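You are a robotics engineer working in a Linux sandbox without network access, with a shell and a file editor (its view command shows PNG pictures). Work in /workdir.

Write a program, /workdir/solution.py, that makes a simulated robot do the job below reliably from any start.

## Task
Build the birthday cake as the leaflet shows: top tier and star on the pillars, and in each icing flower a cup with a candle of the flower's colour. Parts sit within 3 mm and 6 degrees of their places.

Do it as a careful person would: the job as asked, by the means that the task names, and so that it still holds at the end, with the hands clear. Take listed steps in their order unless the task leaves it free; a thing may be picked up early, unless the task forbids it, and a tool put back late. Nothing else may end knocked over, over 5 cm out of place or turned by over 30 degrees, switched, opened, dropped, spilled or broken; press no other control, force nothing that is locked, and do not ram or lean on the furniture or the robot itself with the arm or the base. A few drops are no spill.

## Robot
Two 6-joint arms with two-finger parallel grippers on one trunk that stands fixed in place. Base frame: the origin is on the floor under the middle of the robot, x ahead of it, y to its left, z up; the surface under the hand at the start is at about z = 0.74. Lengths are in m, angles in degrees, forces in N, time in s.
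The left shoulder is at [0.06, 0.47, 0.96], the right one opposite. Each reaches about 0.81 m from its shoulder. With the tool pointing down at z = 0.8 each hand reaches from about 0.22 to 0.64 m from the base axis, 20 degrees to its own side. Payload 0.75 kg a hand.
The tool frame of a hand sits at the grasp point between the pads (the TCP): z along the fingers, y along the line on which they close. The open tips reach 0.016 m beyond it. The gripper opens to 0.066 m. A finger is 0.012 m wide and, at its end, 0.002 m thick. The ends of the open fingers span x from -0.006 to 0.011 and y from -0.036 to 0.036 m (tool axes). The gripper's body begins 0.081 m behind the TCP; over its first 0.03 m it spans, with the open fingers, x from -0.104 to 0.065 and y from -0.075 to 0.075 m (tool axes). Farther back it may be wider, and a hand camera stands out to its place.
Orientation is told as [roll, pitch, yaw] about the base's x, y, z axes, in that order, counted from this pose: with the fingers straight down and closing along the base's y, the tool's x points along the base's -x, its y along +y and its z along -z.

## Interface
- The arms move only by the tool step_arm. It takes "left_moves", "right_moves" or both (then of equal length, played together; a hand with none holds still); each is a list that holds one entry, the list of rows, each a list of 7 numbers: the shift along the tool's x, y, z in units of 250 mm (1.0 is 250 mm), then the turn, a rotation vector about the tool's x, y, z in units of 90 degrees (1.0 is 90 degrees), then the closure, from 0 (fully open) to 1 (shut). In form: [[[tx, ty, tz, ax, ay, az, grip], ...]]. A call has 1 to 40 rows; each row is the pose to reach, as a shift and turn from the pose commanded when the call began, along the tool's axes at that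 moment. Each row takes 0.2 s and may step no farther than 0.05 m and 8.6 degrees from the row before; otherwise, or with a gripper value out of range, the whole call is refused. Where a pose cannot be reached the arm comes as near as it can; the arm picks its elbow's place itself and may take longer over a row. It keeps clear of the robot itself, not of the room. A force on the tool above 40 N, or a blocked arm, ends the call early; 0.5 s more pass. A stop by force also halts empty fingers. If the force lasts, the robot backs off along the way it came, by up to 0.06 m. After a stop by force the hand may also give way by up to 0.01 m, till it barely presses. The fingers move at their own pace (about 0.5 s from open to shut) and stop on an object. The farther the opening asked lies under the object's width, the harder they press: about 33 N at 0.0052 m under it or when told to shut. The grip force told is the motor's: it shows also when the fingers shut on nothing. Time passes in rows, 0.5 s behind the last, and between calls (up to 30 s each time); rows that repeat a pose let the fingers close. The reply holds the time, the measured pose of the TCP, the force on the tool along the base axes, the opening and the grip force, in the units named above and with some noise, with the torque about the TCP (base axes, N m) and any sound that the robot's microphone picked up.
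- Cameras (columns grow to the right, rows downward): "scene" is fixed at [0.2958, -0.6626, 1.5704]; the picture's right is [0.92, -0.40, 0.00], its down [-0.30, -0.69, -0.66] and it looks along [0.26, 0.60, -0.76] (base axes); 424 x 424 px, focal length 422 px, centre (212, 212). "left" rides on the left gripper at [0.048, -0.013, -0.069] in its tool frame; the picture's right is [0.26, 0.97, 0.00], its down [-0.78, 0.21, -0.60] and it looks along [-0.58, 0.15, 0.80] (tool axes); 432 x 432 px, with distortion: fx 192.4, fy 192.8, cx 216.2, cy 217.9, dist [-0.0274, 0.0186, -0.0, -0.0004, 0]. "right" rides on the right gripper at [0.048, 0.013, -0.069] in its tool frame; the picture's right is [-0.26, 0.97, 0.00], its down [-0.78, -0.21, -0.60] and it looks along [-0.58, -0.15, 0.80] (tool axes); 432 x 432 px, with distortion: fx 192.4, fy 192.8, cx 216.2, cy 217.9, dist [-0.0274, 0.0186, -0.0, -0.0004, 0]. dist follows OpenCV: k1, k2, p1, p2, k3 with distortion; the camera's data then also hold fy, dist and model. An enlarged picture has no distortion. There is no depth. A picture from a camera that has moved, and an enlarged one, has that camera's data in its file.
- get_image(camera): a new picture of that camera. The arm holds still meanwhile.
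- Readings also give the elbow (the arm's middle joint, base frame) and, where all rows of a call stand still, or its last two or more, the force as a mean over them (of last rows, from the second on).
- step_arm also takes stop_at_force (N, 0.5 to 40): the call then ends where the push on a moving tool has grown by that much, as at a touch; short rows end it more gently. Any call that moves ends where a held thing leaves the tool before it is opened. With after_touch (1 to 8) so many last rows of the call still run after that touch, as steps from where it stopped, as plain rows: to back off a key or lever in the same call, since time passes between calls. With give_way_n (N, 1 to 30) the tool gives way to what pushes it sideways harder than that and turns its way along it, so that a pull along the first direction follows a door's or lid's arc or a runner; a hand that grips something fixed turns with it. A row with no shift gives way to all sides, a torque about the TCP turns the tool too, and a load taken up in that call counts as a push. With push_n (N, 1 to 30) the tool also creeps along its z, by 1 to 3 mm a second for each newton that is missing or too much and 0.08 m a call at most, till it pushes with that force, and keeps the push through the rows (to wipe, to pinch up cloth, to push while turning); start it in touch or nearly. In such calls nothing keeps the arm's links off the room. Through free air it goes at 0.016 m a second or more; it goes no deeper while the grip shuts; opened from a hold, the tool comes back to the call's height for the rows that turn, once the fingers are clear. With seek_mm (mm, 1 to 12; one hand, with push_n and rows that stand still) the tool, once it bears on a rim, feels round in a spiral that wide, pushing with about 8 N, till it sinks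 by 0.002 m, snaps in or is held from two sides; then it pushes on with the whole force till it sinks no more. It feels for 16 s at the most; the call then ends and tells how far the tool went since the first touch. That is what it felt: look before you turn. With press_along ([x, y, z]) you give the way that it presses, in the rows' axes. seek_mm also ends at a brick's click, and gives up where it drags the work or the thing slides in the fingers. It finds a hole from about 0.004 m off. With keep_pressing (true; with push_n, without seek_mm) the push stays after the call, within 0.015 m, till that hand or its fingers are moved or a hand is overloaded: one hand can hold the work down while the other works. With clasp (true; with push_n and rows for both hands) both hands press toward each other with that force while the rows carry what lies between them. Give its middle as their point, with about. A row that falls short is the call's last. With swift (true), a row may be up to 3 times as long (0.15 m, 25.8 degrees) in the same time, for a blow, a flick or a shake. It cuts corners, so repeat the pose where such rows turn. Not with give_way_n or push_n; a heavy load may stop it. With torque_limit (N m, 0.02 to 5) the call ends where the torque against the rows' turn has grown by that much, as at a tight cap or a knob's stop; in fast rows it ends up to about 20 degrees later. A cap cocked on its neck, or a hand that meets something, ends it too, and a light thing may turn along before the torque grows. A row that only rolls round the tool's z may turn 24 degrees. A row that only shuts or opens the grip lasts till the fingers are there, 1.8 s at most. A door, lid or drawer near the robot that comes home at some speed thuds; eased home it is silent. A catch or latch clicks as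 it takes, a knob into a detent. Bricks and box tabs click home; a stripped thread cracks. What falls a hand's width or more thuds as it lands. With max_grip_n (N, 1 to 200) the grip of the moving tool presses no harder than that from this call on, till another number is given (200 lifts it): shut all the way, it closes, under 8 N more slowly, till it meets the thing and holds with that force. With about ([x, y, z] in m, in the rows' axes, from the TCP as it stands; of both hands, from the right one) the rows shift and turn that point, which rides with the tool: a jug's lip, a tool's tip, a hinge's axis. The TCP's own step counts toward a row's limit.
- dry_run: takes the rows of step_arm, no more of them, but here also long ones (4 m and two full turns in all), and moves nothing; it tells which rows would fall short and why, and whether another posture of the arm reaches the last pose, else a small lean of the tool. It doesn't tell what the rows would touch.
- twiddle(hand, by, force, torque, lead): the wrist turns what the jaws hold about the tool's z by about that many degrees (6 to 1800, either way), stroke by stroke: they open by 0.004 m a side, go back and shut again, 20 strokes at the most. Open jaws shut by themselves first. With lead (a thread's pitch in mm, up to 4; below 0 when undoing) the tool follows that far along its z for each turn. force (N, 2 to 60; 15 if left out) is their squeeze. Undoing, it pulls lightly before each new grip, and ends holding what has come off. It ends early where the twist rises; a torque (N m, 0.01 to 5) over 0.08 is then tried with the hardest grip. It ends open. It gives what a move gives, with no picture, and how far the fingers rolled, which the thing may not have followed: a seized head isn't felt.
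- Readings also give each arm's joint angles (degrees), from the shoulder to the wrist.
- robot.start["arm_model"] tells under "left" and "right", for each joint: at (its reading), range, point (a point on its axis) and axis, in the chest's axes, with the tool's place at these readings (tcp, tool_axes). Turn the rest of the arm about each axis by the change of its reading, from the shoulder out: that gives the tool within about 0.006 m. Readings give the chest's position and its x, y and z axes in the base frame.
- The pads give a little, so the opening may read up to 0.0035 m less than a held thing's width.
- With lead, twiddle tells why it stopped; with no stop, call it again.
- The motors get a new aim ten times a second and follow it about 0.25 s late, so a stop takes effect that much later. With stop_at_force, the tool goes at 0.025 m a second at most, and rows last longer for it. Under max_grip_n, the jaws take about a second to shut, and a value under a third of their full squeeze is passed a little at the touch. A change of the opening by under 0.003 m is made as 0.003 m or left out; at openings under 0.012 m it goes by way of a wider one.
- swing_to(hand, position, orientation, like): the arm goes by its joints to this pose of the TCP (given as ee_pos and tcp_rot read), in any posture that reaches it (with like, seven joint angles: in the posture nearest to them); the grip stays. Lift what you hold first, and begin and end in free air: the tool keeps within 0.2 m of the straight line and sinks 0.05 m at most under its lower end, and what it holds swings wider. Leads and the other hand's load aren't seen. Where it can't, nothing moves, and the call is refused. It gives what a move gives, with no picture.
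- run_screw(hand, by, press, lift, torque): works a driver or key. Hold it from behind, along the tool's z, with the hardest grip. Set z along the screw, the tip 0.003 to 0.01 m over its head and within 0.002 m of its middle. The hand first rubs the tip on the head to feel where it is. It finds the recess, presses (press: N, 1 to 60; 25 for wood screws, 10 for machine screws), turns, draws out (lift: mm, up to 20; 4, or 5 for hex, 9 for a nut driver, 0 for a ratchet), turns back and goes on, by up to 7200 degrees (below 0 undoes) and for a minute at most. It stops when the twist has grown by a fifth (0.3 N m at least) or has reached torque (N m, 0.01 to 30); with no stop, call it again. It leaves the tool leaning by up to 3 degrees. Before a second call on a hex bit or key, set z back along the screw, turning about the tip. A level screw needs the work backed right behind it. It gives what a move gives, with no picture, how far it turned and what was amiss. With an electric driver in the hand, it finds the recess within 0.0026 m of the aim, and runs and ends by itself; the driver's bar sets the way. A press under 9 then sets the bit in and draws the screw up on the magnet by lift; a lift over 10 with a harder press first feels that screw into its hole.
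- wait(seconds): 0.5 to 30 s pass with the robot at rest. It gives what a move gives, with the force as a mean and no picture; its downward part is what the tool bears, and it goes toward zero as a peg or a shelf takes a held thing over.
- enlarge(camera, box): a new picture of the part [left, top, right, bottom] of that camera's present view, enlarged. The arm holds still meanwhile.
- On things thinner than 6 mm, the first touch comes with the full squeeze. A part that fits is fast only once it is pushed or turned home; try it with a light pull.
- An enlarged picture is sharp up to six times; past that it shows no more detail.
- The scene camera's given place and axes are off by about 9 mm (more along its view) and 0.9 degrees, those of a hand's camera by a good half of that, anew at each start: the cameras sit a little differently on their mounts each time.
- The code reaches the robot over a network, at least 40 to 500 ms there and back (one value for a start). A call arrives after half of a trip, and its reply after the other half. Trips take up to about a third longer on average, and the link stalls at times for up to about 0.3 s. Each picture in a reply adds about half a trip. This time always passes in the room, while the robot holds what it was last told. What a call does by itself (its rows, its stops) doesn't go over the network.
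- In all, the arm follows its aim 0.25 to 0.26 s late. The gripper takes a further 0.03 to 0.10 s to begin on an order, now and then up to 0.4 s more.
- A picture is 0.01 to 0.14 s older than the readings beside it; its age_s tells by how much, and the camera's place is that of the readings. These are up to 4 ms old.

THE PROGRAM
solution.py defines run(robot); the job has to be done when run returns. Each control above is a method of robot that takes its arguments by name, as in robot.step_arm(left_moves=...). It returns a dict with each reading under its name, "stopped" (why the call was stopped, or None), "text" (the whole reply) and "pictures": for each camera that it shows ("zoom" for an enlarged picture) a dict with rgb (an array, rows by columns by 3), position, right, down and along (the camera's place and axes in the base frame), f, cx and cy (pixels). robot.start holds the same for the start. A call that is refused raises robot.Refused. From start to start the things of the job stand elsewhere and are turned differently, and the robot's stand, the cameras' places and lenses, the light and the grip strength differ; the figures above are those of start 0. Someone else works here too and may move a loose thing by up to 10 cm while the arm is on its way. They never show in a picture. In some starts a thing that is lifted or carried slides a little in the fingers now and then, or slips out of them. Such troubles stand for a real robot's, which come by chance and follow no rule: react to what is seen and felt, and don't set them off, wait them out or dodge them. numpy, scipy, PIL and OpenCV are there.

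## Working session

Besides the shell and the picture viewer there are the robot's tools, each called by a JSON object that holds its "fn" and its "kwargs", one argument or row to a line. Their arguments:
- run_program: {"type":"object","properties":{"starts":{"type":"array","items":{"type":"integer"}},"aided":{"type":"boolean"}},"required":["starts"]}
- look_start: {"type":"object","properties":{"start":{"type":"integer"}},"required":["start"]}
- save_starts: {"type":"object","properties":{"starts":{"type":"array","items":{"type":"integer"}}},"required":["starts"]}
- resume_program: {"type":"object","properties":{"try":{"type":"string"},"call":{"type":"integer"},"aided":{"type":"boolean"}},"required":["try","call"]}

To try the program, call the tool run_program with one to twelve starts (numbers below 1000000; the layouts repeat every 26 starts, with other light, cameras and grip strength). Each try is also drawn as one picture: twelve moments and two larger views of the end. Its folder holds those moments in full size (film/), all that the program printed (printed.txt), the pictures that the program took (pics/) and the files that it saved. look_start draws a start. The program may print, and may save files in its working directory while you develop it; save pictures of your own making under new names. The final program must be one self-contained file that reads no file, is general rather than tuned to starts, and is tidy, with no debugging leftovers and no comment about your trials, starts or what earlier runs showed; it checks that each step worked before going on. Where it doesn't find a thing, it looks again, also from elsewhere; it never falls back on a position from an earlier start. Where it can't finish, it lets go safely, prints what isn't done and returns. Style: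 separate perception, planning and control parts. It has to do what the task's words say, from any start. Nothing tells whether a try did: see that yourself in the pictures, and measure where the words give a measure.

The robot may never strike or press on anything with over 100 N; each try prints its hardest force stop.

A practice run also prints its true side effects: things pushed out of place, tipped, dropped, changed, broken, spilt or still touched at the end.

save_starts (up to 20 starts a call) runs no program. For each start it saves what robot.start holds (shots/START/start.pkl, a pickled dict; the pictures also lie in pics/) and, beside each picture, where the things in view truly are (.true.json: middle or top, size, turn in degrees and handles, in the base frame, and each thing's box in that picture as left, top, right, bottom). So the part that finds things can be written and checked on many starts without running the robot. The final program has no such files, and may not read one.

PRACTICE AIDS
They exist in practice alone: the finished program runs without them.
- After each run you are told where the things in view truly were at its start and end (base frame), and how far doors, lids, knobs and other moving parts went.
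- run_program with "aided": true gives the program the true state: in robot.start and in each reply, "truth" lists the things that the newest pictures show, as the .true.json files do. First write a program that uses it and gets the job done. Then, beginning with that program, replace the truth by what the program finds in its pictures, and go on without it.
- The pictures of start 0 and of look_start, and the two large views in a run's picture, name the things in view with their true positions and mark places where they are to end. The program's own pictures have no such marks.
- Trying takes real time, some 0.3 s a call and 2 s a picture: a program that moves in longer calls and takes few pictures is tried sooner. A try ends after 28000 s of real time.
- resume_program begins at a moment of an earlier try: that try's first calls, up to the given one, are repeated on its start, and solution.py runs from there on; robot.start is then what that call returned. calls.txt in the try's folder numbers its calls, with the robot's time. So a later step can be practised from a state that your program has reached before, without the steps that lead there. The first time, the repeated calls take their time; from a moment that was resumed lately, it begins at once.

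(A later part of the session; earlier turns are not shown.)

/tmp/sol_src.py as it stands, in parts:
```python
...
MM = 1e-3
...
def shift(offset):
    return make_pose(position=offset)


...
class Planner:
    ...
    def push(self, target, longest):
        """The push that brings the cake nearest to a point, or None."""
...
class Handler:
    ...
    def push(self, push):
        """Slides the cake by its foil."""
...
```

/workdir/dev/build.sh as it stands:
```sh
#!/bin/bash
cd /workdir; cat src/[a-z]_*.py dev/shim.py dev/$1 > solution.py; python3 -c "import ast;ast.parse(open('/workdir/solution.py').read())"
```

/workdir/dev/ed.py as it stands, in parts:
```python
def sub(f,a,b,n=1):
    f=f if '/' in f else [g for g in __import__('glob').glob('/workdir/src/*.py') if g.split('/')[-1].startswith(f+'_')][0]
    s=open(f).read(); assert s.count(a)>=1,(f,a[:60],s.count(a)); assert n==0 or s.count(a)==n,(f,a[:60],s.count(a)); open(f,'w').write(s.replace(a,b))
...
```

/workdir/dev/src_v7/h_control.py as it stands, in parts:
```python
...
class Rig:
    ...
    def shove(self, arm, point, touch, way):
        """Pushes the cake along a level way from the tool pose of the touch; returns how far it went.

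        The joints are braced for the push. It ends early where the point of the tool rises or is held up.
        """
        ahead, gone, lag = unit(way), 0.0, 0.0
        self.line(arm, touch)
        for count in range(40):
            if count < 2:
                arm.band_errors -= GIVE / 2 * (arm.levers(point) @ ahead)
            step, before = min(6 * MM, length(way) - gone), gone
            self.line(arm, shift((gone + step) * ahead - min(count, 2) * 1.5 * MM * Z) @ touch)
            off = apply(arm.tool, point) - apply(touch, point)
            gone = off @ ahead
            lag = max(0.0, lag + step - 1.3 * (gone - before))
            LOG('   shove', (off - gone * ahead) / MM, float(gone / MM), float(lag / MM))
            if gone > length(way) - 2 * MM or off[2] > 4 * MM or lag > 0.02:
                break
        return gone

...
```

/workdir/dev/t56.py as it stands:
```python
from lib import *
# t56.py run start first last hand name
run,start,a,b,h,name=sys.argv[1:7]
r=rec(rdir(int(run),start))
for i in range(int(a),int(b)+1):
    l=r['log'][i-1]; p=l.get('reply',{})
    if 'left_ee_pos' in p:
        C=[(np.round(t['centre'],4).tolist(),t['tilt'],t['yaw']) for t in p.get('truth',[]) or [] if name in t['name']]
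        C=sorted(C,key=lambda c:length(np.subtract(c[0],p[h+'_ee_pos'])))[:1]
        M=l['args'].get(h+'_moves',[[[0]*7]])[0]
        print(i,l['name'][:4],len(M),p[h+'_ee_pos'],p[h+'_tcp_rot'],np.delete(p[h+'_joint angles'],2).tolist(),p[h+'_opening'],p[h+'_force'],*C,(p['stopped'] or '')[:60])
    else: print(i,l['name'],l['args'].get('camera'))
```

```bash
cd /workdir/dev; cat lib.py | head -80; python3 t56.py 45 111 695 724 right iced | cut -c1-220
```

```text
import glob,sys,types,numpy as np,cv2,pickle,time
np.set_printoptions(precision=4,suppress=True,linewidth=200)
def source(): return ''.join(open(f).read() for f in sorted(glob.glob('/workdir/src/[a-z]_*.py')))
S=types.ModuleType('sol'); sys.modules['sol']=S
open('/tmp/sol_src.py','w').write(source())
exec(compile(source(),'/tmp/sol_src.py','exec'),S.__dict__)
globals().update({k:v for k,v in S.__dict__.items() if not k.startswith('__')})
from lg import load,picof,sheet,plot,rundir
def campose(p): return make_pose(Rotation.from_matrix(np.array([p['right'],p['down'],p['along']]).T).as_matrix(),p['position'])
def overlay(view,things,scenery=(),k=2,col=(0,255,0)):
    im=cv2.resize(view.rgb,None,fx=k,fy=k,interpolation=cv2.INTER_CUBIC)
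    for t in things:
        for u in visible_edges(t,view,scenery)[1]: cv2.circle(im,tuple(np.rint(((u+.5)*k-.5)*16).astype(int).tolist()),14,col,-1,cv2.LINE_AA,4)
    return im
exec(compile(open('/workdir/dev/shim.py').read(),'shim','exec'),S.__dict__); loads=S.loads; dumps=S.dumps
def rdir(n,s=None): return sorted(glob.glob(f'/workdir/runs/{n:03d}_start{"*" if s is None else s}'))[-1]
def rec(d): r=pickle.load(open(d+'/rec.pkl','rb')); r['dir']=d; return r
import functools,os
@functools.lru_cache(None)
def _files(d): return sorted((f for f in glob.glob(d+'/pics/*.png') if not os.path.basename(f).startswith('000_')),key=lambda f:int(os.path.basename(f).split('_')[0]))
def png(d,n,cam=None): return np.ascontiguousarray(cv2.imread(_files(d)[n-1] if n else f'{d}/pics/000_{cam}.png')[...,::-1])
def marks(r,tag): return [loads(b) for n,t,b in r['marks'] if t==tag]
def revive(v,d,n):
    if hasattr(v,'middle'):
        p=dict(rgb=png(d,n),f=v.focal[0],fy=v.focal[1],cx=v.middle[0]+.5,cy=v.middle[1]+.5,dist=v.distortion if v.distortion.any() else None)
        return View(p,v.pose,v.station,v.occluders)
def alltruth(r):
    out=[]
    for l in [r['start']]+[l.get('reply',{}) for l in r['log']]:
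        for t in l.get('truth',[]) or []:
            if not any(o['name']==t['name'] and np.linalg.norm(np.subtract(o['centre'],t['centre']))<.004 for o in out): out.append(t)
    return out
def truthframe(job,T):
    c=[t for t in T if 'iced' in t['name']][0]; P=job.world.cake.pose; yaw=yaw_of(P)+wrap(c['yaw']*DEG-yaw_of(P),np.pi)
    return P@inverse(planar(*c['centre'][:2],CAKE_TOP,yaw))
def surveys():
    for d in [rdir(11)]+sorted(glob.glob('/workdir/runs/012_*')):
        r=rec(d); job=marks(r,'calibrated')[0]; M=marks(r,'survey')
        yield r,job,[revive(v,d,n-1) for v,z,n in M],[revive(z,d,n) for v,z,n in M]
def unslim(v,d):
    v.rgb=png(d,v.n); v.smooth=cv2.GaussianBlur(v.rgb.astype(np.float32),(0,0),0.9); return v
def bright(im,g=.7): return ((im/255.)**g*255).astype(np.uint8)
def worlds():
    out={}
    for d in sorted(glob.glob('/workdir/runs/0*')):
        if int(os.path.basename(d)[:3])>=17 and os.path.exists(d+'/rec.pkl'):
            f=f'/workdir/dev/worlds/{int(d.split("start")[1])%26}.pkl'
            if not os.path.exists(f):
                M=[b for n,t,b in rec(d)['marks'] if t=='surveyed']
                if M and len(loads(M[0]).world.loose)==19: open(f,'wb').write(M[0])
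    return sorted(int(os.path.basename(f)[:-4]) for f in glob.glob('/workdir/dev/worlds/*.pkl'))
def world(k):
    job=loads(open(f'/workdir/dev/worlds/{k}.pkl','rb').read()); W=job.world; N=World(); W.steps,W.places=N.steps,N.places; W.cake_home=W.cake.pose[:3,3].copy(); W.unseen=[]; W.failures=[]; W.fixtures=N.fixtures+[f for f in W.fixtures if f.name not in('stand','shoulders')]; W.lost=[]
    for a in job.rig.arms: a.grip=None
    W.table_edge=__import__('json').load(open('/workdir/dev/edges.json'))[str(k)]
    for p in W.loose: p.was_laid=False
    return job
def topview(W,arms=(),size=520,lo=(.12,-.2),span=.8):
    im=np.full((size,size,3),235,np.uint8); k=size/span
    for t in sorted(W.things()+[t for a in arms for t in arm_things(a)[:3]],key=lambda t:t.centre[2]-(t.name in('board',))):
        if t.name in('shoulders','stand'): continue
        col=dict(board=(240,190,200),cake=(170,220,200),leaflet=(200,200,200),stand=(90,90,90),cup=(0,0,0) if t.pose[2,2]<.5 and t.pose[2,2]>-.5 else (200,0,0) if t.pose[2,2]<0 else (0,150,0),palm=(120,120,160)).get(t.name,(60,60,200))
        P=apply(t.pose,t.shape.corners)[:,:2]; px=np.c_[size-(P[:,1]-lo[1])*k,size-(P[:,0]-lo[0])*k]
        cv2.fillConvexPoly(im,cv2.convexHull((px*16).astype(np.int32)),col,cv2.LINE_AA,4)
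    return im
695 step 2 [0.5302, -0.107, 0.9381] [12.8, 18.2, -53.4] [31.4, 44.2, 47.8, 19.4, 77.0, 84.2] 0.0 [4.5, 3.0, -4.9] ([0.532, -0.041, 0.781], 0, 35.0) 
696 swin 1 [0.5301, -0.107, 0.9384] [12.9, 18.2, -53.4] [31.4, 44.2, 47.8, 19.4, 77.0, 84.2] 0.0 [11.1, 6.0, 3.2] ([0.532, -0.041, 0.781], 0, 35.0) 
697 step 18 [0.6143, -0.1617, 0.9191] [2.7, -43.2, 83.5] [17.4, 53.1, 42.4, 42.5, 72.5, -76.2] 0.0 [-0.7, 0.2, 3.6] ([0.532, -0.041, 0.781], 0, 35.0) 
698 step 3 [0.6119, -0.1457, 0.7968] [3.8, -43.2, 82.4] [18.9, 63.4, 45.9, 46.5, 61.8, -84.7] 0.0 [5.5, 1.4, 4.6] ([0.532, -0.041, 0.781], 0, 35.0) 
699 step 1 [0.6112, -0.1446, 0.784] [4.0, -43.1, 81.8] [19.1, 64.6, 46.0, 47.0, 60.6, -85.3] 0.0 [6.9, 0.6, 2.6] ([0.532, -0.041, 0.781], 0, 35.0) 
700 step 1 [0.6127, -0.1418, 0.7836] [3.2, -43.6, 82.3] [19.2, 64.8, 45.8, 47.5, 60.0, -85.8] 0.0 [-22.1, -8.6, 6.6] ([0.532, -0.041, 0.781], 0, 35.0) 
701 step 2 [0.6144, -0.143, 0.7784] [3.0, -43.7, 82.5] [19.1, 65.8, 44.9, 47.6, 60.0, -86.1] 0.0 [-24.0, -7.8, 6.3] ([0.532, -0.041, 0.781], 0, 35.0) 
702 step 1 [0.6132, -0.1424, 0.7743] [2.9, -43.7, 82.6] [19.2, 65.9, 45.4, 48.0, 59.5, -86.8] 0.0 [9.6, 3.1, 1.6] ([0.532, -0.041, 0.781], 0, 35.0) 
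703 step 2 [0.6123, -0.1429, 0.7721] [2.5, -43.9, 83.2] [19.1, 66.0, 45.9, 48.3, 59.1, -87.8] 0.0 [6.4, 3.2, 2.7] ([0.532, -0.041, 0.781], 0, 35.0) 
704 step 1 [0.6137, -0.1426, 0.7723] [2.6, -43.9, 82.9] [19.1, 66.1, 45.5, 48.3, 59.2, -87.4] 0.0 [-25.0, -7.6, 5.2] ([0.532, -0.041, 0.781], 0, 35.0) 
705 step 1 [0.6133, -0.1428, 0.7711] [2.3, -43.9, 83.1] [19.1, 66.1, 45.9, 48.4, 58.9, -87.7] 0.0 [7.3, 2.5, 3.6] ([0.532, -0.041, 0.781], 0, 35.0) 
706 step 1 [0.6118, -0.1434, 0.7677] [2.6, -43.8, 82.8] [19.1, 66.1, 46.5, 48.6, 58.5, -88.1] 0.0 [8.2, 2.3, 2.2] ([0.532, -0.041, 0.781], 0, 35.0) 
707 step 3 [0.6059, -0.1361, 0.7688] [2.9, -43.4, 82.4] [20.1, 65.1, 48.2, 48.4, 57.5, -87.4] 0.0 [27.6, 8.4, -9.3] ([0.532, -0.041, 0.781], 0, 35.0) 
708 step 2 [0.6061, -0.1354, 0.7694] [2.9, -43.2, 81.8] [20.3, 64.7, 48.8, 48.3, 56.8, -86.8] 0.0 [27.4, 3.7, -8.6] ([0.532, -0.041, 0.781], 0, 35.0) 
709 step 3 [0.602, -0.1269, 0.7725] [3.3, -43.7, 82.2] [21.0, 64.7, 48.3, 48.7, 57.2, -86.6] 0.0 [-18.3, -12.9, 7.1] ([0.527, -0.035, 0.781], 0, 35.0) 
710 step 3 [0.5989, -0.1211, 0.7734] [1.9, -43.6, 82.9] [21.8, 63.7, 50.2, 48.9, 55.2, -87.2] 0.0 [27.0, 3.4, -5.3] ([0.524, -0.032, 0.779], 2, 36.0) 
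711 step 3 [0.5966, -0.118, 0.7735] [3.1, -43.9, 81.6] [22.1, 63.5, 50.6, 49.5, 55.1, -86.5] 0.0 [9.1, -3.6, 7.1] ([0.522, -0.03, 0.778], 3, 36.0) 
712 step 1 [0.5959, -0.1166, 0.7721] [2.7, -43.7, 81.9] [22.3, 63.5, 50.9, 49.4, 54.5, -86.7] 0.0 [15.5, -2.9, 8.8] ([0.522, -0.029, 0.777], 4, 36.0) 
713 step 1 [0.5912, -0.1148, 0.7669] [3.1, -43.5, 82.1] [22.6, 63.7, 51.6, 49.6, 54.4, -87.3] 0.0 [11.3, -6.1, 15.5] ([0.519, -0.027, 0.779], 3, 36.0) 
714 step 3 [0.5865, -0.1107, 0.7669] [3.5, -42.9, 81.8] [23.2, 63.2, 52.3, 49.1, 54.0, -86.4] 0.0 [28.1, 6.4, -6.7] ([0.507, -0.026, 0.781], 0, 22.0) 
715 step 1 [0.5837, -0.1083, 0.7669] [3.7, -43.2, 81.6] [23.5, 62.7, 53.5, 49.8, 53.4, -86.9] 0.0 [25.7, 2.9, -2.4] ([0.504, -0.023, 0.781], 0, 22.0) 
716 step 1 [0.5832, -0.1079, 0.7669] [3.7, -43.2, 81.3] [23.6, 62.5, 53.9, 49.9, 53.0, -86.8] 0.0 [26.5, 1.0, -4.9] ([0.504, -0.023, 0.781], 0, 22.0) 
717 step 1 [0.5832, -0.1077, 0.7667] [4.1, -43.1, 80.5] [23.7, 62.5, 53.9, 49.8, 52.9, -86.1] 0.0 [9.6, -6.9, 0.5] ([0.504, -0.023, 0.781], 0, 22.0) 
718 step 1 [0.5831, -0.1073, 0.7667] [3.1, -43.3, 81.6] [23.7, 62.3, 54.3, 50.1, 52.5, -87.2] 0.0 [16.8, -3.1, 1.9] ([0.503, -0.023, 0.781], 0, 22.0) 
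719 step 4 [0.5892, -0.1132, 0.7715] [3.4, -43.0, 82.1] [22.9, 63.1, 51.6, 48.7, 54.9, -86.1] 0.0 [-20.5, -7.0, 4.8] ([0.503, -0.023, 0.781], 0, 22.0) 
720 step 5 [0.5904, -0.1153, 0.7998] [3.6, -42.9, 81.9] [22.7, 59.9, 52.2, 47.3, 56.8, -83.8] 0.0 [22.2, 8.9, -7.5] ([0.503, -0.023, 0.781], 0, 22.0) 
721 step 3 [0.5916, -0.1452, 0.9228] [2.1, -43.5, 83.6] [19.7, 47.3, 52.7, 43.5, 67.0, -77.8] 0.0 [23.6, 9.4, -2.1] ([0.503, -0.023, 0.781], 0, 22.0) 
722 step 13 [0.4592, -0.0442, 0.931] [-15.2, 9.6, 172.3] [46.4, 36.3, 62.4, 1.5, 63.4, -127.7] 0.0 [17.0, 17.7, 0.6] ([0.503, -0.023, 0.781], 0, 22.0) 
723 step 2 [0.4587, -0.0441, 0.9311] [-15.1, 10.1, 172.7] [46.6, 36.1, 62.8, 1.1, 63.0, -127.9] 0.0657 [8.9, 7.9, -3.0] ([0.503, -0.023, 0.781], 0, 22.0) 
724 enlarge right
```

```bash
cd /workdir; sed -n 140,470p src/b_models.py
```

```text
CUP = Shape([Lathe([
    (0, -15.6, 0), (0.7, -15.4, 1), (2, -12, 0), (2, 0, 0), (6, 0, 1), (7, 1, 0), (7, 12, 0), (8, 14.5, 0),
    (8, 15, 1), (5.8, 15, 1), (3.3, 12.5, 1), (3.3, 3, 0), (0, 3, 0)])], 1.0)
CANDLE = Shape([Lathe([
    (0, 0, 0), (3, 0, 1), (3, 56, 0), (1, 60, 1), (0.4, 60, 0), (0.4, 65, 0), (0, 65, 0)])], 1.2)
PLATE = Shape(
    [Prism(rosette(16, 34.5, 14.5)[:-1, :2], 0, 3.5),
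     Lathe([(0, 3.5, 0), (6, 3.5, 1), (6, 24.5, 0), (3.5, 28.5, 1), (0, 28.5, 0)])], 2.0,
    [circle(4.5 * MM, h + 3.5 * MM * Z) for h in PILLAR_HOLES])
TIER = Shape([Lathe([
    (0, 0, 0), (29, 0, 0), (29.3, 2.2, 1), (29.3, 12, 1), (29, 12, 0), (29, 46, 1), (28.3, 46, 0), (28.6, 47.2, 0),
    (28, 48.5, 0), (26.3, 49.2, 0), (24.6, 48.5, 0), (24, 47.2, 0), (24.3, 46, 0), (2.3, 46, 1), (2.3, 30, 0),
    (0, 30, 0)])], 2.0)
STAR = Shape(
    [Prism([(r * np.sin(k * np.pi / 5), 27 + r * np.cos(k * np.pi / 5))
            for k, r in enumerate([19.7, 8.6] * 5)], -2.5, 2.5, UPRIGHT),
     Lathe([(0, -15, 0), (1, -15, 0), (2, -11, 0), (2, 19, 0), (0, 19, 0)])], 1.2)
BOARD = Shape([Prism([(-110, -140), (110, -140), (110, 140), (-110, 140)], -20, 0)], 5.0)
LEAFLET = Shape([Prism([(-96.5, 0), (96.5, 0), (0, 265)], -210, 210, UPRIGHT)], 8.0)


class Finger:
    """A tapered finger in the tool frame, with its pad in the plane y = 0 and its back at +y."""

    HEIGHTS = np.array([-71, -45, -30, -20, 0, 16]) * MM
    X_LOW = np.array([-23, -27, -20, -15.5, -6.5, 0]) * MM
    X_HIGH = np.array([23, 29, 21, 18.5, 12.5, 8.5]) * MM
    THICKNESS = np.array([32, 28, 22, 17.5, 8, 2]) * MM
    curves = ()

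    def __init__(self):
        heights = np.r_[16:-9:-3, -13:-72:-5] * MM
        self.corners = np.vstack([self.section(z) for z in heights])

    def section(self, z):
        """Points round the finger at a height."""
        low, high, thickness = self.limits(z)
        faces = [[x, y, z] for x in np.linspace(low, high, 4 if z > -0.02 else 7) for y in (0, thickness)]
        flanks = [[x, y, z] for x in (low, high) for y in np.linspace(0, thickness, int(thickness / 0.008) + 2)[1:-1]]
        return np.array(faces + flanks)

    def limits(self, z):
        return [np.interp(z, self.HEIGHTS, v) for v in (self.X_LOW, self.X_HIGH, self.THICKNESS)]

    def distance(self, points):
        x, y, z = np.moveaxis(points, -1, 0)
        low, high, thickness = self.limits(z)
        bevel = 0.45 * (x - self.X_HIGH[-1]) - 0.9 * y
        return np.max([low - x, x - high, -y, y - thickness, bevel,
                       z - self.HEIGHTS[-1], self.HEIGHTS[0] - z], axis=0)


class Box:
    curves = ()

    def __init__(self, *spans):
        self.low, self.high = np.array(spans, float).T * MM
        rulers = [np.linspace(a, b, min(12, int((b - a) / 0.016) + 2)) for a, b in zip(self.low, self.high)]
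        points = np.stack(combinations(*rulers), -1)
        self.corners = points[self.distance(points) > -1e-6]

    def distance(self, points):
        beyond = np.maximum(self.low - points, points - self.high)
        return length(np.maximum(beyond, 0)) + np.minimum(beyond.max(-1), 0)


FINGER = Shape([Finger()], 1.0)
PALM = Shape([Box((-23, 23), (-76, 76), (-97, -71)), Box((23, 66), (-26, 26), (-93, -66)),
              Box((-40, 13), (-62, 62), (-132, -97)), Box((-105, -50), (-32, 32), (-137, -95)),
              Box((-38, 38), (-38, 38), (-230, -132))], 1.0)
LINK = Shape([Box((-45, 45), (-45, 45), (-30, 330))], 1.0)
STAND = Shape([Box((-300, 171), (-640, 640), (770, 833))]
              + [Box((-10, 192), span, (831, 853)) for span in ((380, 560), (-560, -380))]
              + [Box((-10, 130), span, (838, 1000)) for span in ((400, 540), (-540, -400))], 1.0)
TABLE = Shape([Box((100, 1500), (-1200, 1200), (440, 740))], 1.0)
LOW_THINGS = Shape([Box((170, 1200), (-800, 800), (700, 860))], 1.0)    # room for all but the leaflet
BACKDROP = Shape([Box((130, 730), (-800, 800), (700, 1030))], 1.0)      # for that, behind the cake
NEAR_CAKE = Shape([Box((-170, 170), (-170, 170), (-120, 150))], 1.0)    # for a cake that has been moved
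MIRROR = np.diag([1.0, -1.0, 1.0, 1.0])


class Thing:
    """Something in the room: a shape at a pose."""

    def __init__(self, name, shape, pose):
        self.name, self.shape, self.pose = name, shape, pose

    @property
    def centre(self):
        return apply(self.pose, self.shape.centre)


ROBOT_BODY = Thing("stand", STAND, np.eye(4))


def clearance(things, points, limit=0.03):
    """Distance from each point to the nearest of the things, up to a limit; negative inside."""
    flat = points.reshape(-1, 3)
    nearest = np.full(len(flat), limit)
    low, high = flat.min(0, initial=np.inf) - limit, flat.max(0, initial=-np.inf) + limit
    for thing in things:
        centre, radius = thing.centre, thing.shape.radius
        if (centre + radius < low).any() or (centre - radius > high).any():
            continue
        near = np.flatnonzero(np.abs(flat[:, 2] - centre[2]) < radius + limit)
        near = near[np.abs(flat[near, 1] - centre[1]) < radius + limit]
        near = near[np.abs(flat[near, 0] - centre[0]) < radius + limit]
        if len(near):
            local = apply(np.linalg.inv(thing.pose), flat[near])
            nearest[near] = np.minimum(nearest[near], thing.shape.distance(local))
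    return nearest.reshape(points.shape[:-1])


def resting(height, lean=0):
    """A part's pose over the point of a surface on which it rests."""
    return shift(height * MM * Z) @ turn(Y, lean * DEG)


FULL_OPENING = 0.066
PAD_X = 4 * MM    # the middle of the pads, beside the TCP
PADS = np.array([PAD_X, 0, 10 * MM])
SIDES = np.arange(0, 360, 10) * DEG


def finger_poses(tool, opening):
    return [tool @ side @ shift(Y * opening / 2) for side in (np.eye(4), MIRROR)]


class Grip:
    """A way to hold a part: tool poses in its frame, and the widths shut on it and open round it."""

    def __init__(self, shape, poses, width, opening, cost=0.0, sides=SIDES):
        self.shape, self.poses, self.cost, self.sides = shape, poses, cost, sides
        self.width, self.opening = width * MM, opening * MM

    def is_met_at(self, opening, leeway=0.0):
        """Whether shut fingers at an opening hold the part; the pads give a little."""
        least = max(self.width * (1 - leeway) - 4 * MM, 0.7 * MM)
        return least < opening < self.width * (1 + leeway) + 0.7 * MM

    def grasps(self):
        """The poses at which the pads close on the part (rows), from each of its sides (columns)."""
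        fits = np.ones(len(self.poses), bool)
        for fingers in finger_poses(self.poses, self.width + 0.9 * MM):
            fits &= self.shape.distance(apply(fingers, FINGER.corners)).min(-1) > 0
            fits &= FINGER.distance(apply(np.linalg.inv(fingers), self.shape.corners)).min(-1) > 0
        return turn(Z, self.sides) @ self.poses[fits, None]


def across(*holds):
    """Tool poses that close across a part's axis; a hold is a height on it and a reach along the fingers."""
    attitudes = tool_attitude(0.0, np.arange(-180, 180, 5) * DEG)
    return np.concatenate([shift(height * MM * Z) @ attitudes @ shift(-PAD_X * X - reach * MM * Z)
                           for height, reach in holds])


def endwise(height, off_axis):
    """Tool poses that close along a part's axis, at a height and some way off the axis."""
    swing, spin = combinations(np.arange(-60, 61, 15) * DEG, [np.pi / 2, -np.pi / 2])
    return (shift(MM * (height * Z + off_axis * X)) @ tool_attitude(np.pi + swing, np.pi / 2, spin)
            @ shift(-PAD_X * X - 13 * MM * Z))


class Kind:
    """A sort of part: its shape and look, how it is held, and how it rests."""

    def __init__(self, shape, depth, look, in_hole, stances, grips, other_grips=(), symmetry=0, squeeze=200):
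        self.shape, self.look, self.squeeze = shape, look, squeeze    # look: a colour, and points of it
        self.depth = depth * MM                                       # how far it is in when it sits
        self.rise = self.depth + (0.03 if shape is CANDLE else 0.02)  # how high the hand comes and goes
        self.middle = shape.corners[:, 2].max() / 2 * Z               # of what shows when it sits
        self.tip = shape.corners[:, 2].min() * Z                      # what goes in first
        self.in_hole, self.stances = in_hole, stances                 # in a board's hole; on a surface
        self.grips = [Grip(shape, *grip) for grip in grips]
        self.other_grips = [Grip(shape, *grip) for grip in other_grips]    # only to lay it elsewhere
        self.symmetry = symmetry                                      # equal turns; 0 for a round part
        self.rolls = shape in (PILLAR, CANDLE)                        # far, once it is laid down

    @property
    def watched(self):
        """Points over the seated part's pose that a second camera should see while it is put in."""
        if self.in_hole is None:
            return np.array([self.shape.centre + (self.rise + 0.3 * self.shape.radius) * Z])
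        return on_axis(5, 15, 30) + self.depth * Z + self.tip


def on_axis(*heights):
    return np.outer(heights, Z) * MM


KINDS = {
    "pillar": Kind(
        PILLAR, 36, ("white speck", on_axis(3, 25, 47, 50)), resting(19), [resting(10, 91)],
        [(across((22, 9), (30, 9)), 14, 26)], [(across((-14, 12)), 7.6, 16, 0.5), (across((42, 13)), 14, 26, 0.3)]),
    "cup": Kind(
        CUP, 15, ("white speck", on_axis(3, 8, 13)), resting(0), [resting(7, 86), resting(15, 180)],
        [(across((8, 12), (9, 13.5)), 16, 24)],
        [(across((-8, 12), (-8, 13.5)), 4, 12, 0.4), (endwise(7.5, 5.5), 15, 23, 0.5),
         (endwise(7.5, 7.5), 15, 23, 1.0), (endwise(7.5, 9), 15, 23, 2.0)]),
    "plate": Kind(
        PLATE, 7, ("white", circle(43 * MM, 4 * MM * Z)[:-1:6]), None, [resting(0)],
        [(across((16, 9)), 12, 20)], symmetry=4),
    "tier": Kind(
        TIER, 25, ("pale", circle(20 * MM, 46 * MM * Z)[:-1:9]), None, [resting(0), resting(29.3, 90)],
        [(across((30, 4)), 58, 66)], squeeze=4),
    "star": Kind(
        STAR, 15, ("gold speck", on_axis(22, 27, 33)), resting(-2), [shift(2.5 * MM * Z) @ UPRIGHT],
        [(across((27, 8)), 5, 13, 0.0, SIDES[::18]),
         (turn(Z, np.pi / 2) @ across((33, 10), (33, 14.5)), 37.5, 46, 0.6, SIDES[::18])], symmetry=2),
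    "candle": Kind(
        CANDLE, 12, ("{} speck", on_axis(22, 29, 36, 44, 53)), resting(-17), [resting(3, 90)],
        [(across((38, 9), (46, 9)), 6, 14), (across((32, 11), (50, 14)), 6, 14, 0.4)],
        [(across((24, 13), (51, 13)), 6, 14)]),
}


class Part(Thing):
    def __init__(self, name, pose, colour=None):
        super().__init__(name, KINDS[name].shape, pose)
        self.kind, self.colour, self.was_laid = KINDS[name], colour, False
        self.snags = 0    # how often it would not come out of its hole


class Place:
    """Where a part belongs, in the cake's frame, and the place of the part that takes it up."""

    def __init__(self, name, position, colour=None, support=None):
        self.name, self.kind, self.colour, self.support = name, KINDS[name], colour, support
        self.local, self.part, self.given_up = shift(position), None, False

    def takes(self, other):
        """Whether a part, or the part of another place, is of the sort that belongs here."""
        return (other.name, other.colour) == (self.name, self.colour)

    def __str__(self):
        return f"{self.colour} {self.name}" if self.colour else self.name


class World:
    """What is known of the table: the cake with its places, the fixtures and the loose parts."""

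    def __init__(self):
        self.cake, self.cake_home = Thing("cake", CAKE, None), None
        self.table, self.table_edge = Thing("table", TABLE, np.eye(4)), None
        self.fixtures = [ROBOT_BODY]
        self.loose, self.lost = [], []
        self.failures = []    # tool poses at which some work has failed
        self.backdrop = []    # room that may hold the leaflet, till that is found
        cups = [Place("cup", flower) for flower in FLOWERS]
        plate = Place("plate", 50 * MM * Z)
        tier = Place("tier", 53.5 * MM * Z, support=plate)
        candles = [Place("candle", flower + 3 * MM * Z, colour, cup)
                   for flower, colour, cup in zip(FLOWERS, FLOWER_COLOURS, cups)]
        self.steps = [    # the leaflet's steps, in its order
            [Place("pillar", hole) for hole in PILLAR_HOLES], cups, [plate], [tier],
            [Place("star", 99.5 * MM * Z, support=tier)], candles[0::3], candles[1::3], candles[2::3]]
        self.places = [place for step in self.steps for place in step]

    def move_cake(self, pose):
        for part in self.on_cake():
            part.pose = pose @ inverse(self.cake.pose) @ part.pose
        self.cake.pose = pose

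    def cake_is_home(self):
        return length(self.cake.pose[:3, 3] - self.cake_home) < 0.03

    def seat(self, place):
        """Where a part belongs now: over the axis of the part that takes it up, if there is one."""
        pose = self.cake.pose @ place.local
        if place.support and place.support.part:
            mouth = place.local[2, 3] - place.support.local[2, 3] + place.kind.depth
            pose[:2, 3] = apply(place.support.part.pose, mouth * Z)[:2]
        return pose

    def is_seat(self, place, pose, reach=2.5 * MM):
        """Whether a pose of a place's part is within what the task allows, with a margin."""
        symmetry = place.kind.symmetry
        off = difference(pose, self.seat(place))[:3]
        twisted = wrap(yaw_of(pose) - yaw_of(self.cake.pose), 2 * np.pi / symmetry) if symmetry else 0.0
        LOG('sits', off / MM, float(lean_of(pose) / DEG), float(twisted / DEG))
        return length(off) < reach and max(lean_of(pose), abs(twisted)) < 5.5 * DEG

    def vacate(self, place):
        """Empties a place; a part that its part bore counts as lost."""
        for above in self.places:
            if above.support is place and above.part:
                self.lost.append(above.part)
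                self.vacate(above)
        place.part = None

    def give_up(self, place):
        """Leaves a place empty for good, and those that rest on it."""
        place.given_up = True
        for above in self.places:
            if above.support is place or (place.name, above.name) == ("pillar", "plate"):
                self.give_up(above)

    def open_places(self):
        """The places to be filled in the first step that has any."""
        return first_answer([place for place in step if not (place.part or place.given_up)]
                            for step in self.steps) or []

    def around(self, without=(), cake=None):
        """Everything that may be in the way, with the cake and its parts at another pose if given."""
        change = np.eye(4) if cake is None else cake @ inverse(self.cake.pose)
        moved = [self.cake] + self.on_cake() if cake is not None else []
        return [Thing(thing.name, thing.shape, change @ thing.pose) if thing in moved else thing
                for thing in [self.table] + self.things() if thing not in without]

    def seated(self):
        return [place.part for place in self.places if place.part]

    def on_cake(self):
        return self.seated() + [part for part in self.loose if part.centre[2] > CAKE_TOP]

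    def named(self, *names):
        return [thing for thing in self.things() if thing.name in names]

    def parts_for(self, place):
        """The loose parts that belong in a place, but for those that are stuck fast."""
        return [part for part in self.loose if place.takes(part) and part.snags < 3]

    def missing(self, place):
        """How many of the parts that belong in places like this one are not known."""
        empty = [other for other in self.places if not other.part]
        return sum(map(place.takes, empty)) - sum(map(place.takes, self.loose))

    def things(self):
        cake = [] if self.cake.pose is None else [self.cake]
        return self.fixtures + cake + self.seated() + self.loose
```

```bash
cd /workdir/dev; cat verdict.py; ls ../runs/045_start72; cat ed.py; cat x11.py
```

```text
from lib import *
def verdict(d):
    r=rec(d)
    if not r['start'].get('truth'): return
    log=r['log']; last=max(i for i,l in enumerate(log) if l['name']=='step_arm' and l['args'].get('left_moves',l['args'].get('right_moves'))[0][-1][6]==1.0)
    pics=[l['reply']['truth'] for l in log[last:] if l.get('reply',{}).get('pictures') and l['reply'].get('truth')]; T=[]
    for t in [t for p in pics[::-1] for t in p]:
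        if not any(o['name']==t['name'] and np.linalg.norm(np.subtract(o['centre'],t['centre']))<.008 for o in T): T.append(t)
    job=marks(r,'move')[-1]; c=[t for t in T if 'iced' in t['name']][0]; y=yaw_of(job.world.cake.pose); y+=wrap(c['yaw']*DEG-y,np.pi); P=planar(*c['centre'][:2],0,y)
    c0=[t for l in [r['start']]+[l.get('reply',{}) for l in log[:60]] for t in l.get('truth',[]) or [] if 'iced' in t['name']]
    H=dict(pillar=.8325,cup=.8215,plate=.886,tier=.8995,star=.9375,candle=.855); out={}
    for p in job.world.places:
        g=apply(P,np.r_[p.local[:2,3],H[p.name]]); C=[t for t in T if {'cup':'cup','candle':f'{p.colour} striped'}.get(p.name,p.name) in t['name'] and 'board' not in t['name']]
        t=min(C,key=lambda t:length(t['centre']-g),default=None)
        if t is None or length(t['centre']-g)>.015: out.setdefault(p.name,[]).append('?'); continue
        e=(t['centre']-g)/MM; tw=f"/{wrap(t['yaw']-y/DEG,360/p.kind.symmetry):.0f}" if p.kind.symmetry else ''
        out.setdefault(p.name,[]).append(f"{length(e[:2]):.1f}{'' if abs(e[2])<1.1 else f'z{e[2]:.1f}'}/{t['tilt']}{tw}")
    print(d.split('start')[1],' '.join(f"{k[:3]} {' '.join(v)};" for k,v in out.items()),'cake',np.round(np.subtract(c['centre'],c0[0]['centre'])[:2]/MM),round(c['yaw']-c0[0]['yaw']))
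if __name__=='__main__':
    for d in sorted(glob.glob(f'/workdir/runs/{int(sys.argv[1]):03d}_*')):
        try: verdict(d)
        except Exception as e: print(d,repr(e))
calls.txt
film
film.png
full.txt
pics
printed.txt
rec.pkl
solution.py
def sub(f,a,b,n=1):
    f=f if '/' in f else [g for g in __import__('glob').glob('/workdir/src/*.py') if g.split('/')[-1].startswith(f+'_')][0]
    s=open(f).read(); assert s.count(a)>=1,(f,a[:60],s.count(a)); assert n==0 or s.count(a)==n,(f,a[:60],s.count(a)); open(f,'w').write(s.replace(a,b))
def between(f,a,z,b):
    f=[g for g in __import__('glob').glob('/workdir/src/*.py') if g.split('/')[-1].startswith(f+'_')][0]
    s=open(f).read(); assert s.count(a)==1,(a,s.count(a)); i=s.index(a); j=s.index(z,i+len(a)) if z else len(s); open(f,'w').write(s[:i]+b+s[j:])
def verdict(robot,job):
    if not robot.start.get('truth'): return
    first=max(i for i,l in enumerate(robot.log) if l['name']=='step_arm' and l['args'].get('left_moves',l['args'].get('right_moves'))[0][-1][6]==1.0)
    r=robot.get_image(camera='scene'); c=[t for t in r['truth'] if 'iced' in t['name']]
    if c:
        l,t,rr,b=c[0]['box']; t-=35
        for x0,x1 in ((l,(l+rr)//2),((l+rr)//2,rr)):
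            for y0,y1 in ((t,(t+b)//2),((t+b)//2,b)): robot.enlarge(camera='scene',box=[max(0,x0),max(0,y0),x1,y1])
    pics=[l['reply']['truth'] for l in robot.log[first:] if l.get('reply',{}).get('pictures') and l['reply'].get('truth')][-9:]
    T=[]
    for t in [t for p in pics[::-1] for t in p]:
        if not any(o['name']==t['name'] and np.linalg.norm(np.subtract(o['centre'],t['centre']))<.006 for o in T): T.append(t)
    c=[t for t in T if 'iced' in t['name']][0]; y=yaw_of(job.world.cake.pose); y+=wrap(c['yaw']*DEG-y,np.pi); P=planar(*c['centre'][:2],0,y)
    c0=[t for t in robot.start['truth'] if 'iced' in t['name']]
    H=dict(pillar=.8325,cup=.822,plate=.886,tier=.8995,star=.9375,candle=.855); bad=[]; worst=np.zeros(3)
    for p in job.world.places:
        g=apply(P,np.r_[p.local[:2,3],H[p.name]]); C=[t for t in T if {'cup':'cup','candle':f'{p.colour} striped'}.get(p.name,p.name) in t['name']]
        if not C: bad.append(f'{p} unseen'); continue
        t=min(C,key=lambda t:length(t['centre']-g)); d=length(t['centre']-g)/MM; tw=abs(wrap(t['yaw']-y/DEG,360/p.kind.symmetry)) if p.kind.symmetry else 0
        if d>2.8 or t['tilt']>5 or tw>5: bad.append(f"{p} {d:.1f}mm {t['tilt']}deg tw{tw:.0f}")
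        else: worst=np.maximum(worst,[d,t['tilt'],tw])
    print('# VERDICT',bad or 'OK',np.round(worst,1),'cake moved',c0 and (np.round(np.subtract(c['centre'],c0[0]['centre'])[:2]/MM),round(c['yaw']-c0[0]['yaw'])))
def main(robot):
    job=Job(robot); setjob(job); job.build(); job.finish()
    print('# setbacks',job.setbacks,'undone',[str(p) for p in job.world.places if not p.part]); verdict(robot,job)
run=dev(main)
```

```bash
cd /workdir/dev; cat > e43.py <<'E'
from ed import *
sub('h','''        The joints are braced for the push. It ends early where the point of the tool rises or is held up.
''','''        The joints are braced for the push, and the point of the tool is aimed a little low, most where the
        load sets in. The push ends early where that point rises or is held up.
''')
sub('h','''shift((gone + step) * ahead - min(count, 2) * 1.5 * MM * Z) @ touch)''','''shift((gone + step) * ahead - (4.5 if count == 1 else 3) * MM * Z) @ touch)''')
sub('h','off[2] > 4 * MM or lag > 0.02','off[2] > 3 * MM or lag > 0.02')
E
python3 e43.py && cp -r ../src src_v8 && ./build.sh x8.py
```

```text
(no output)
```

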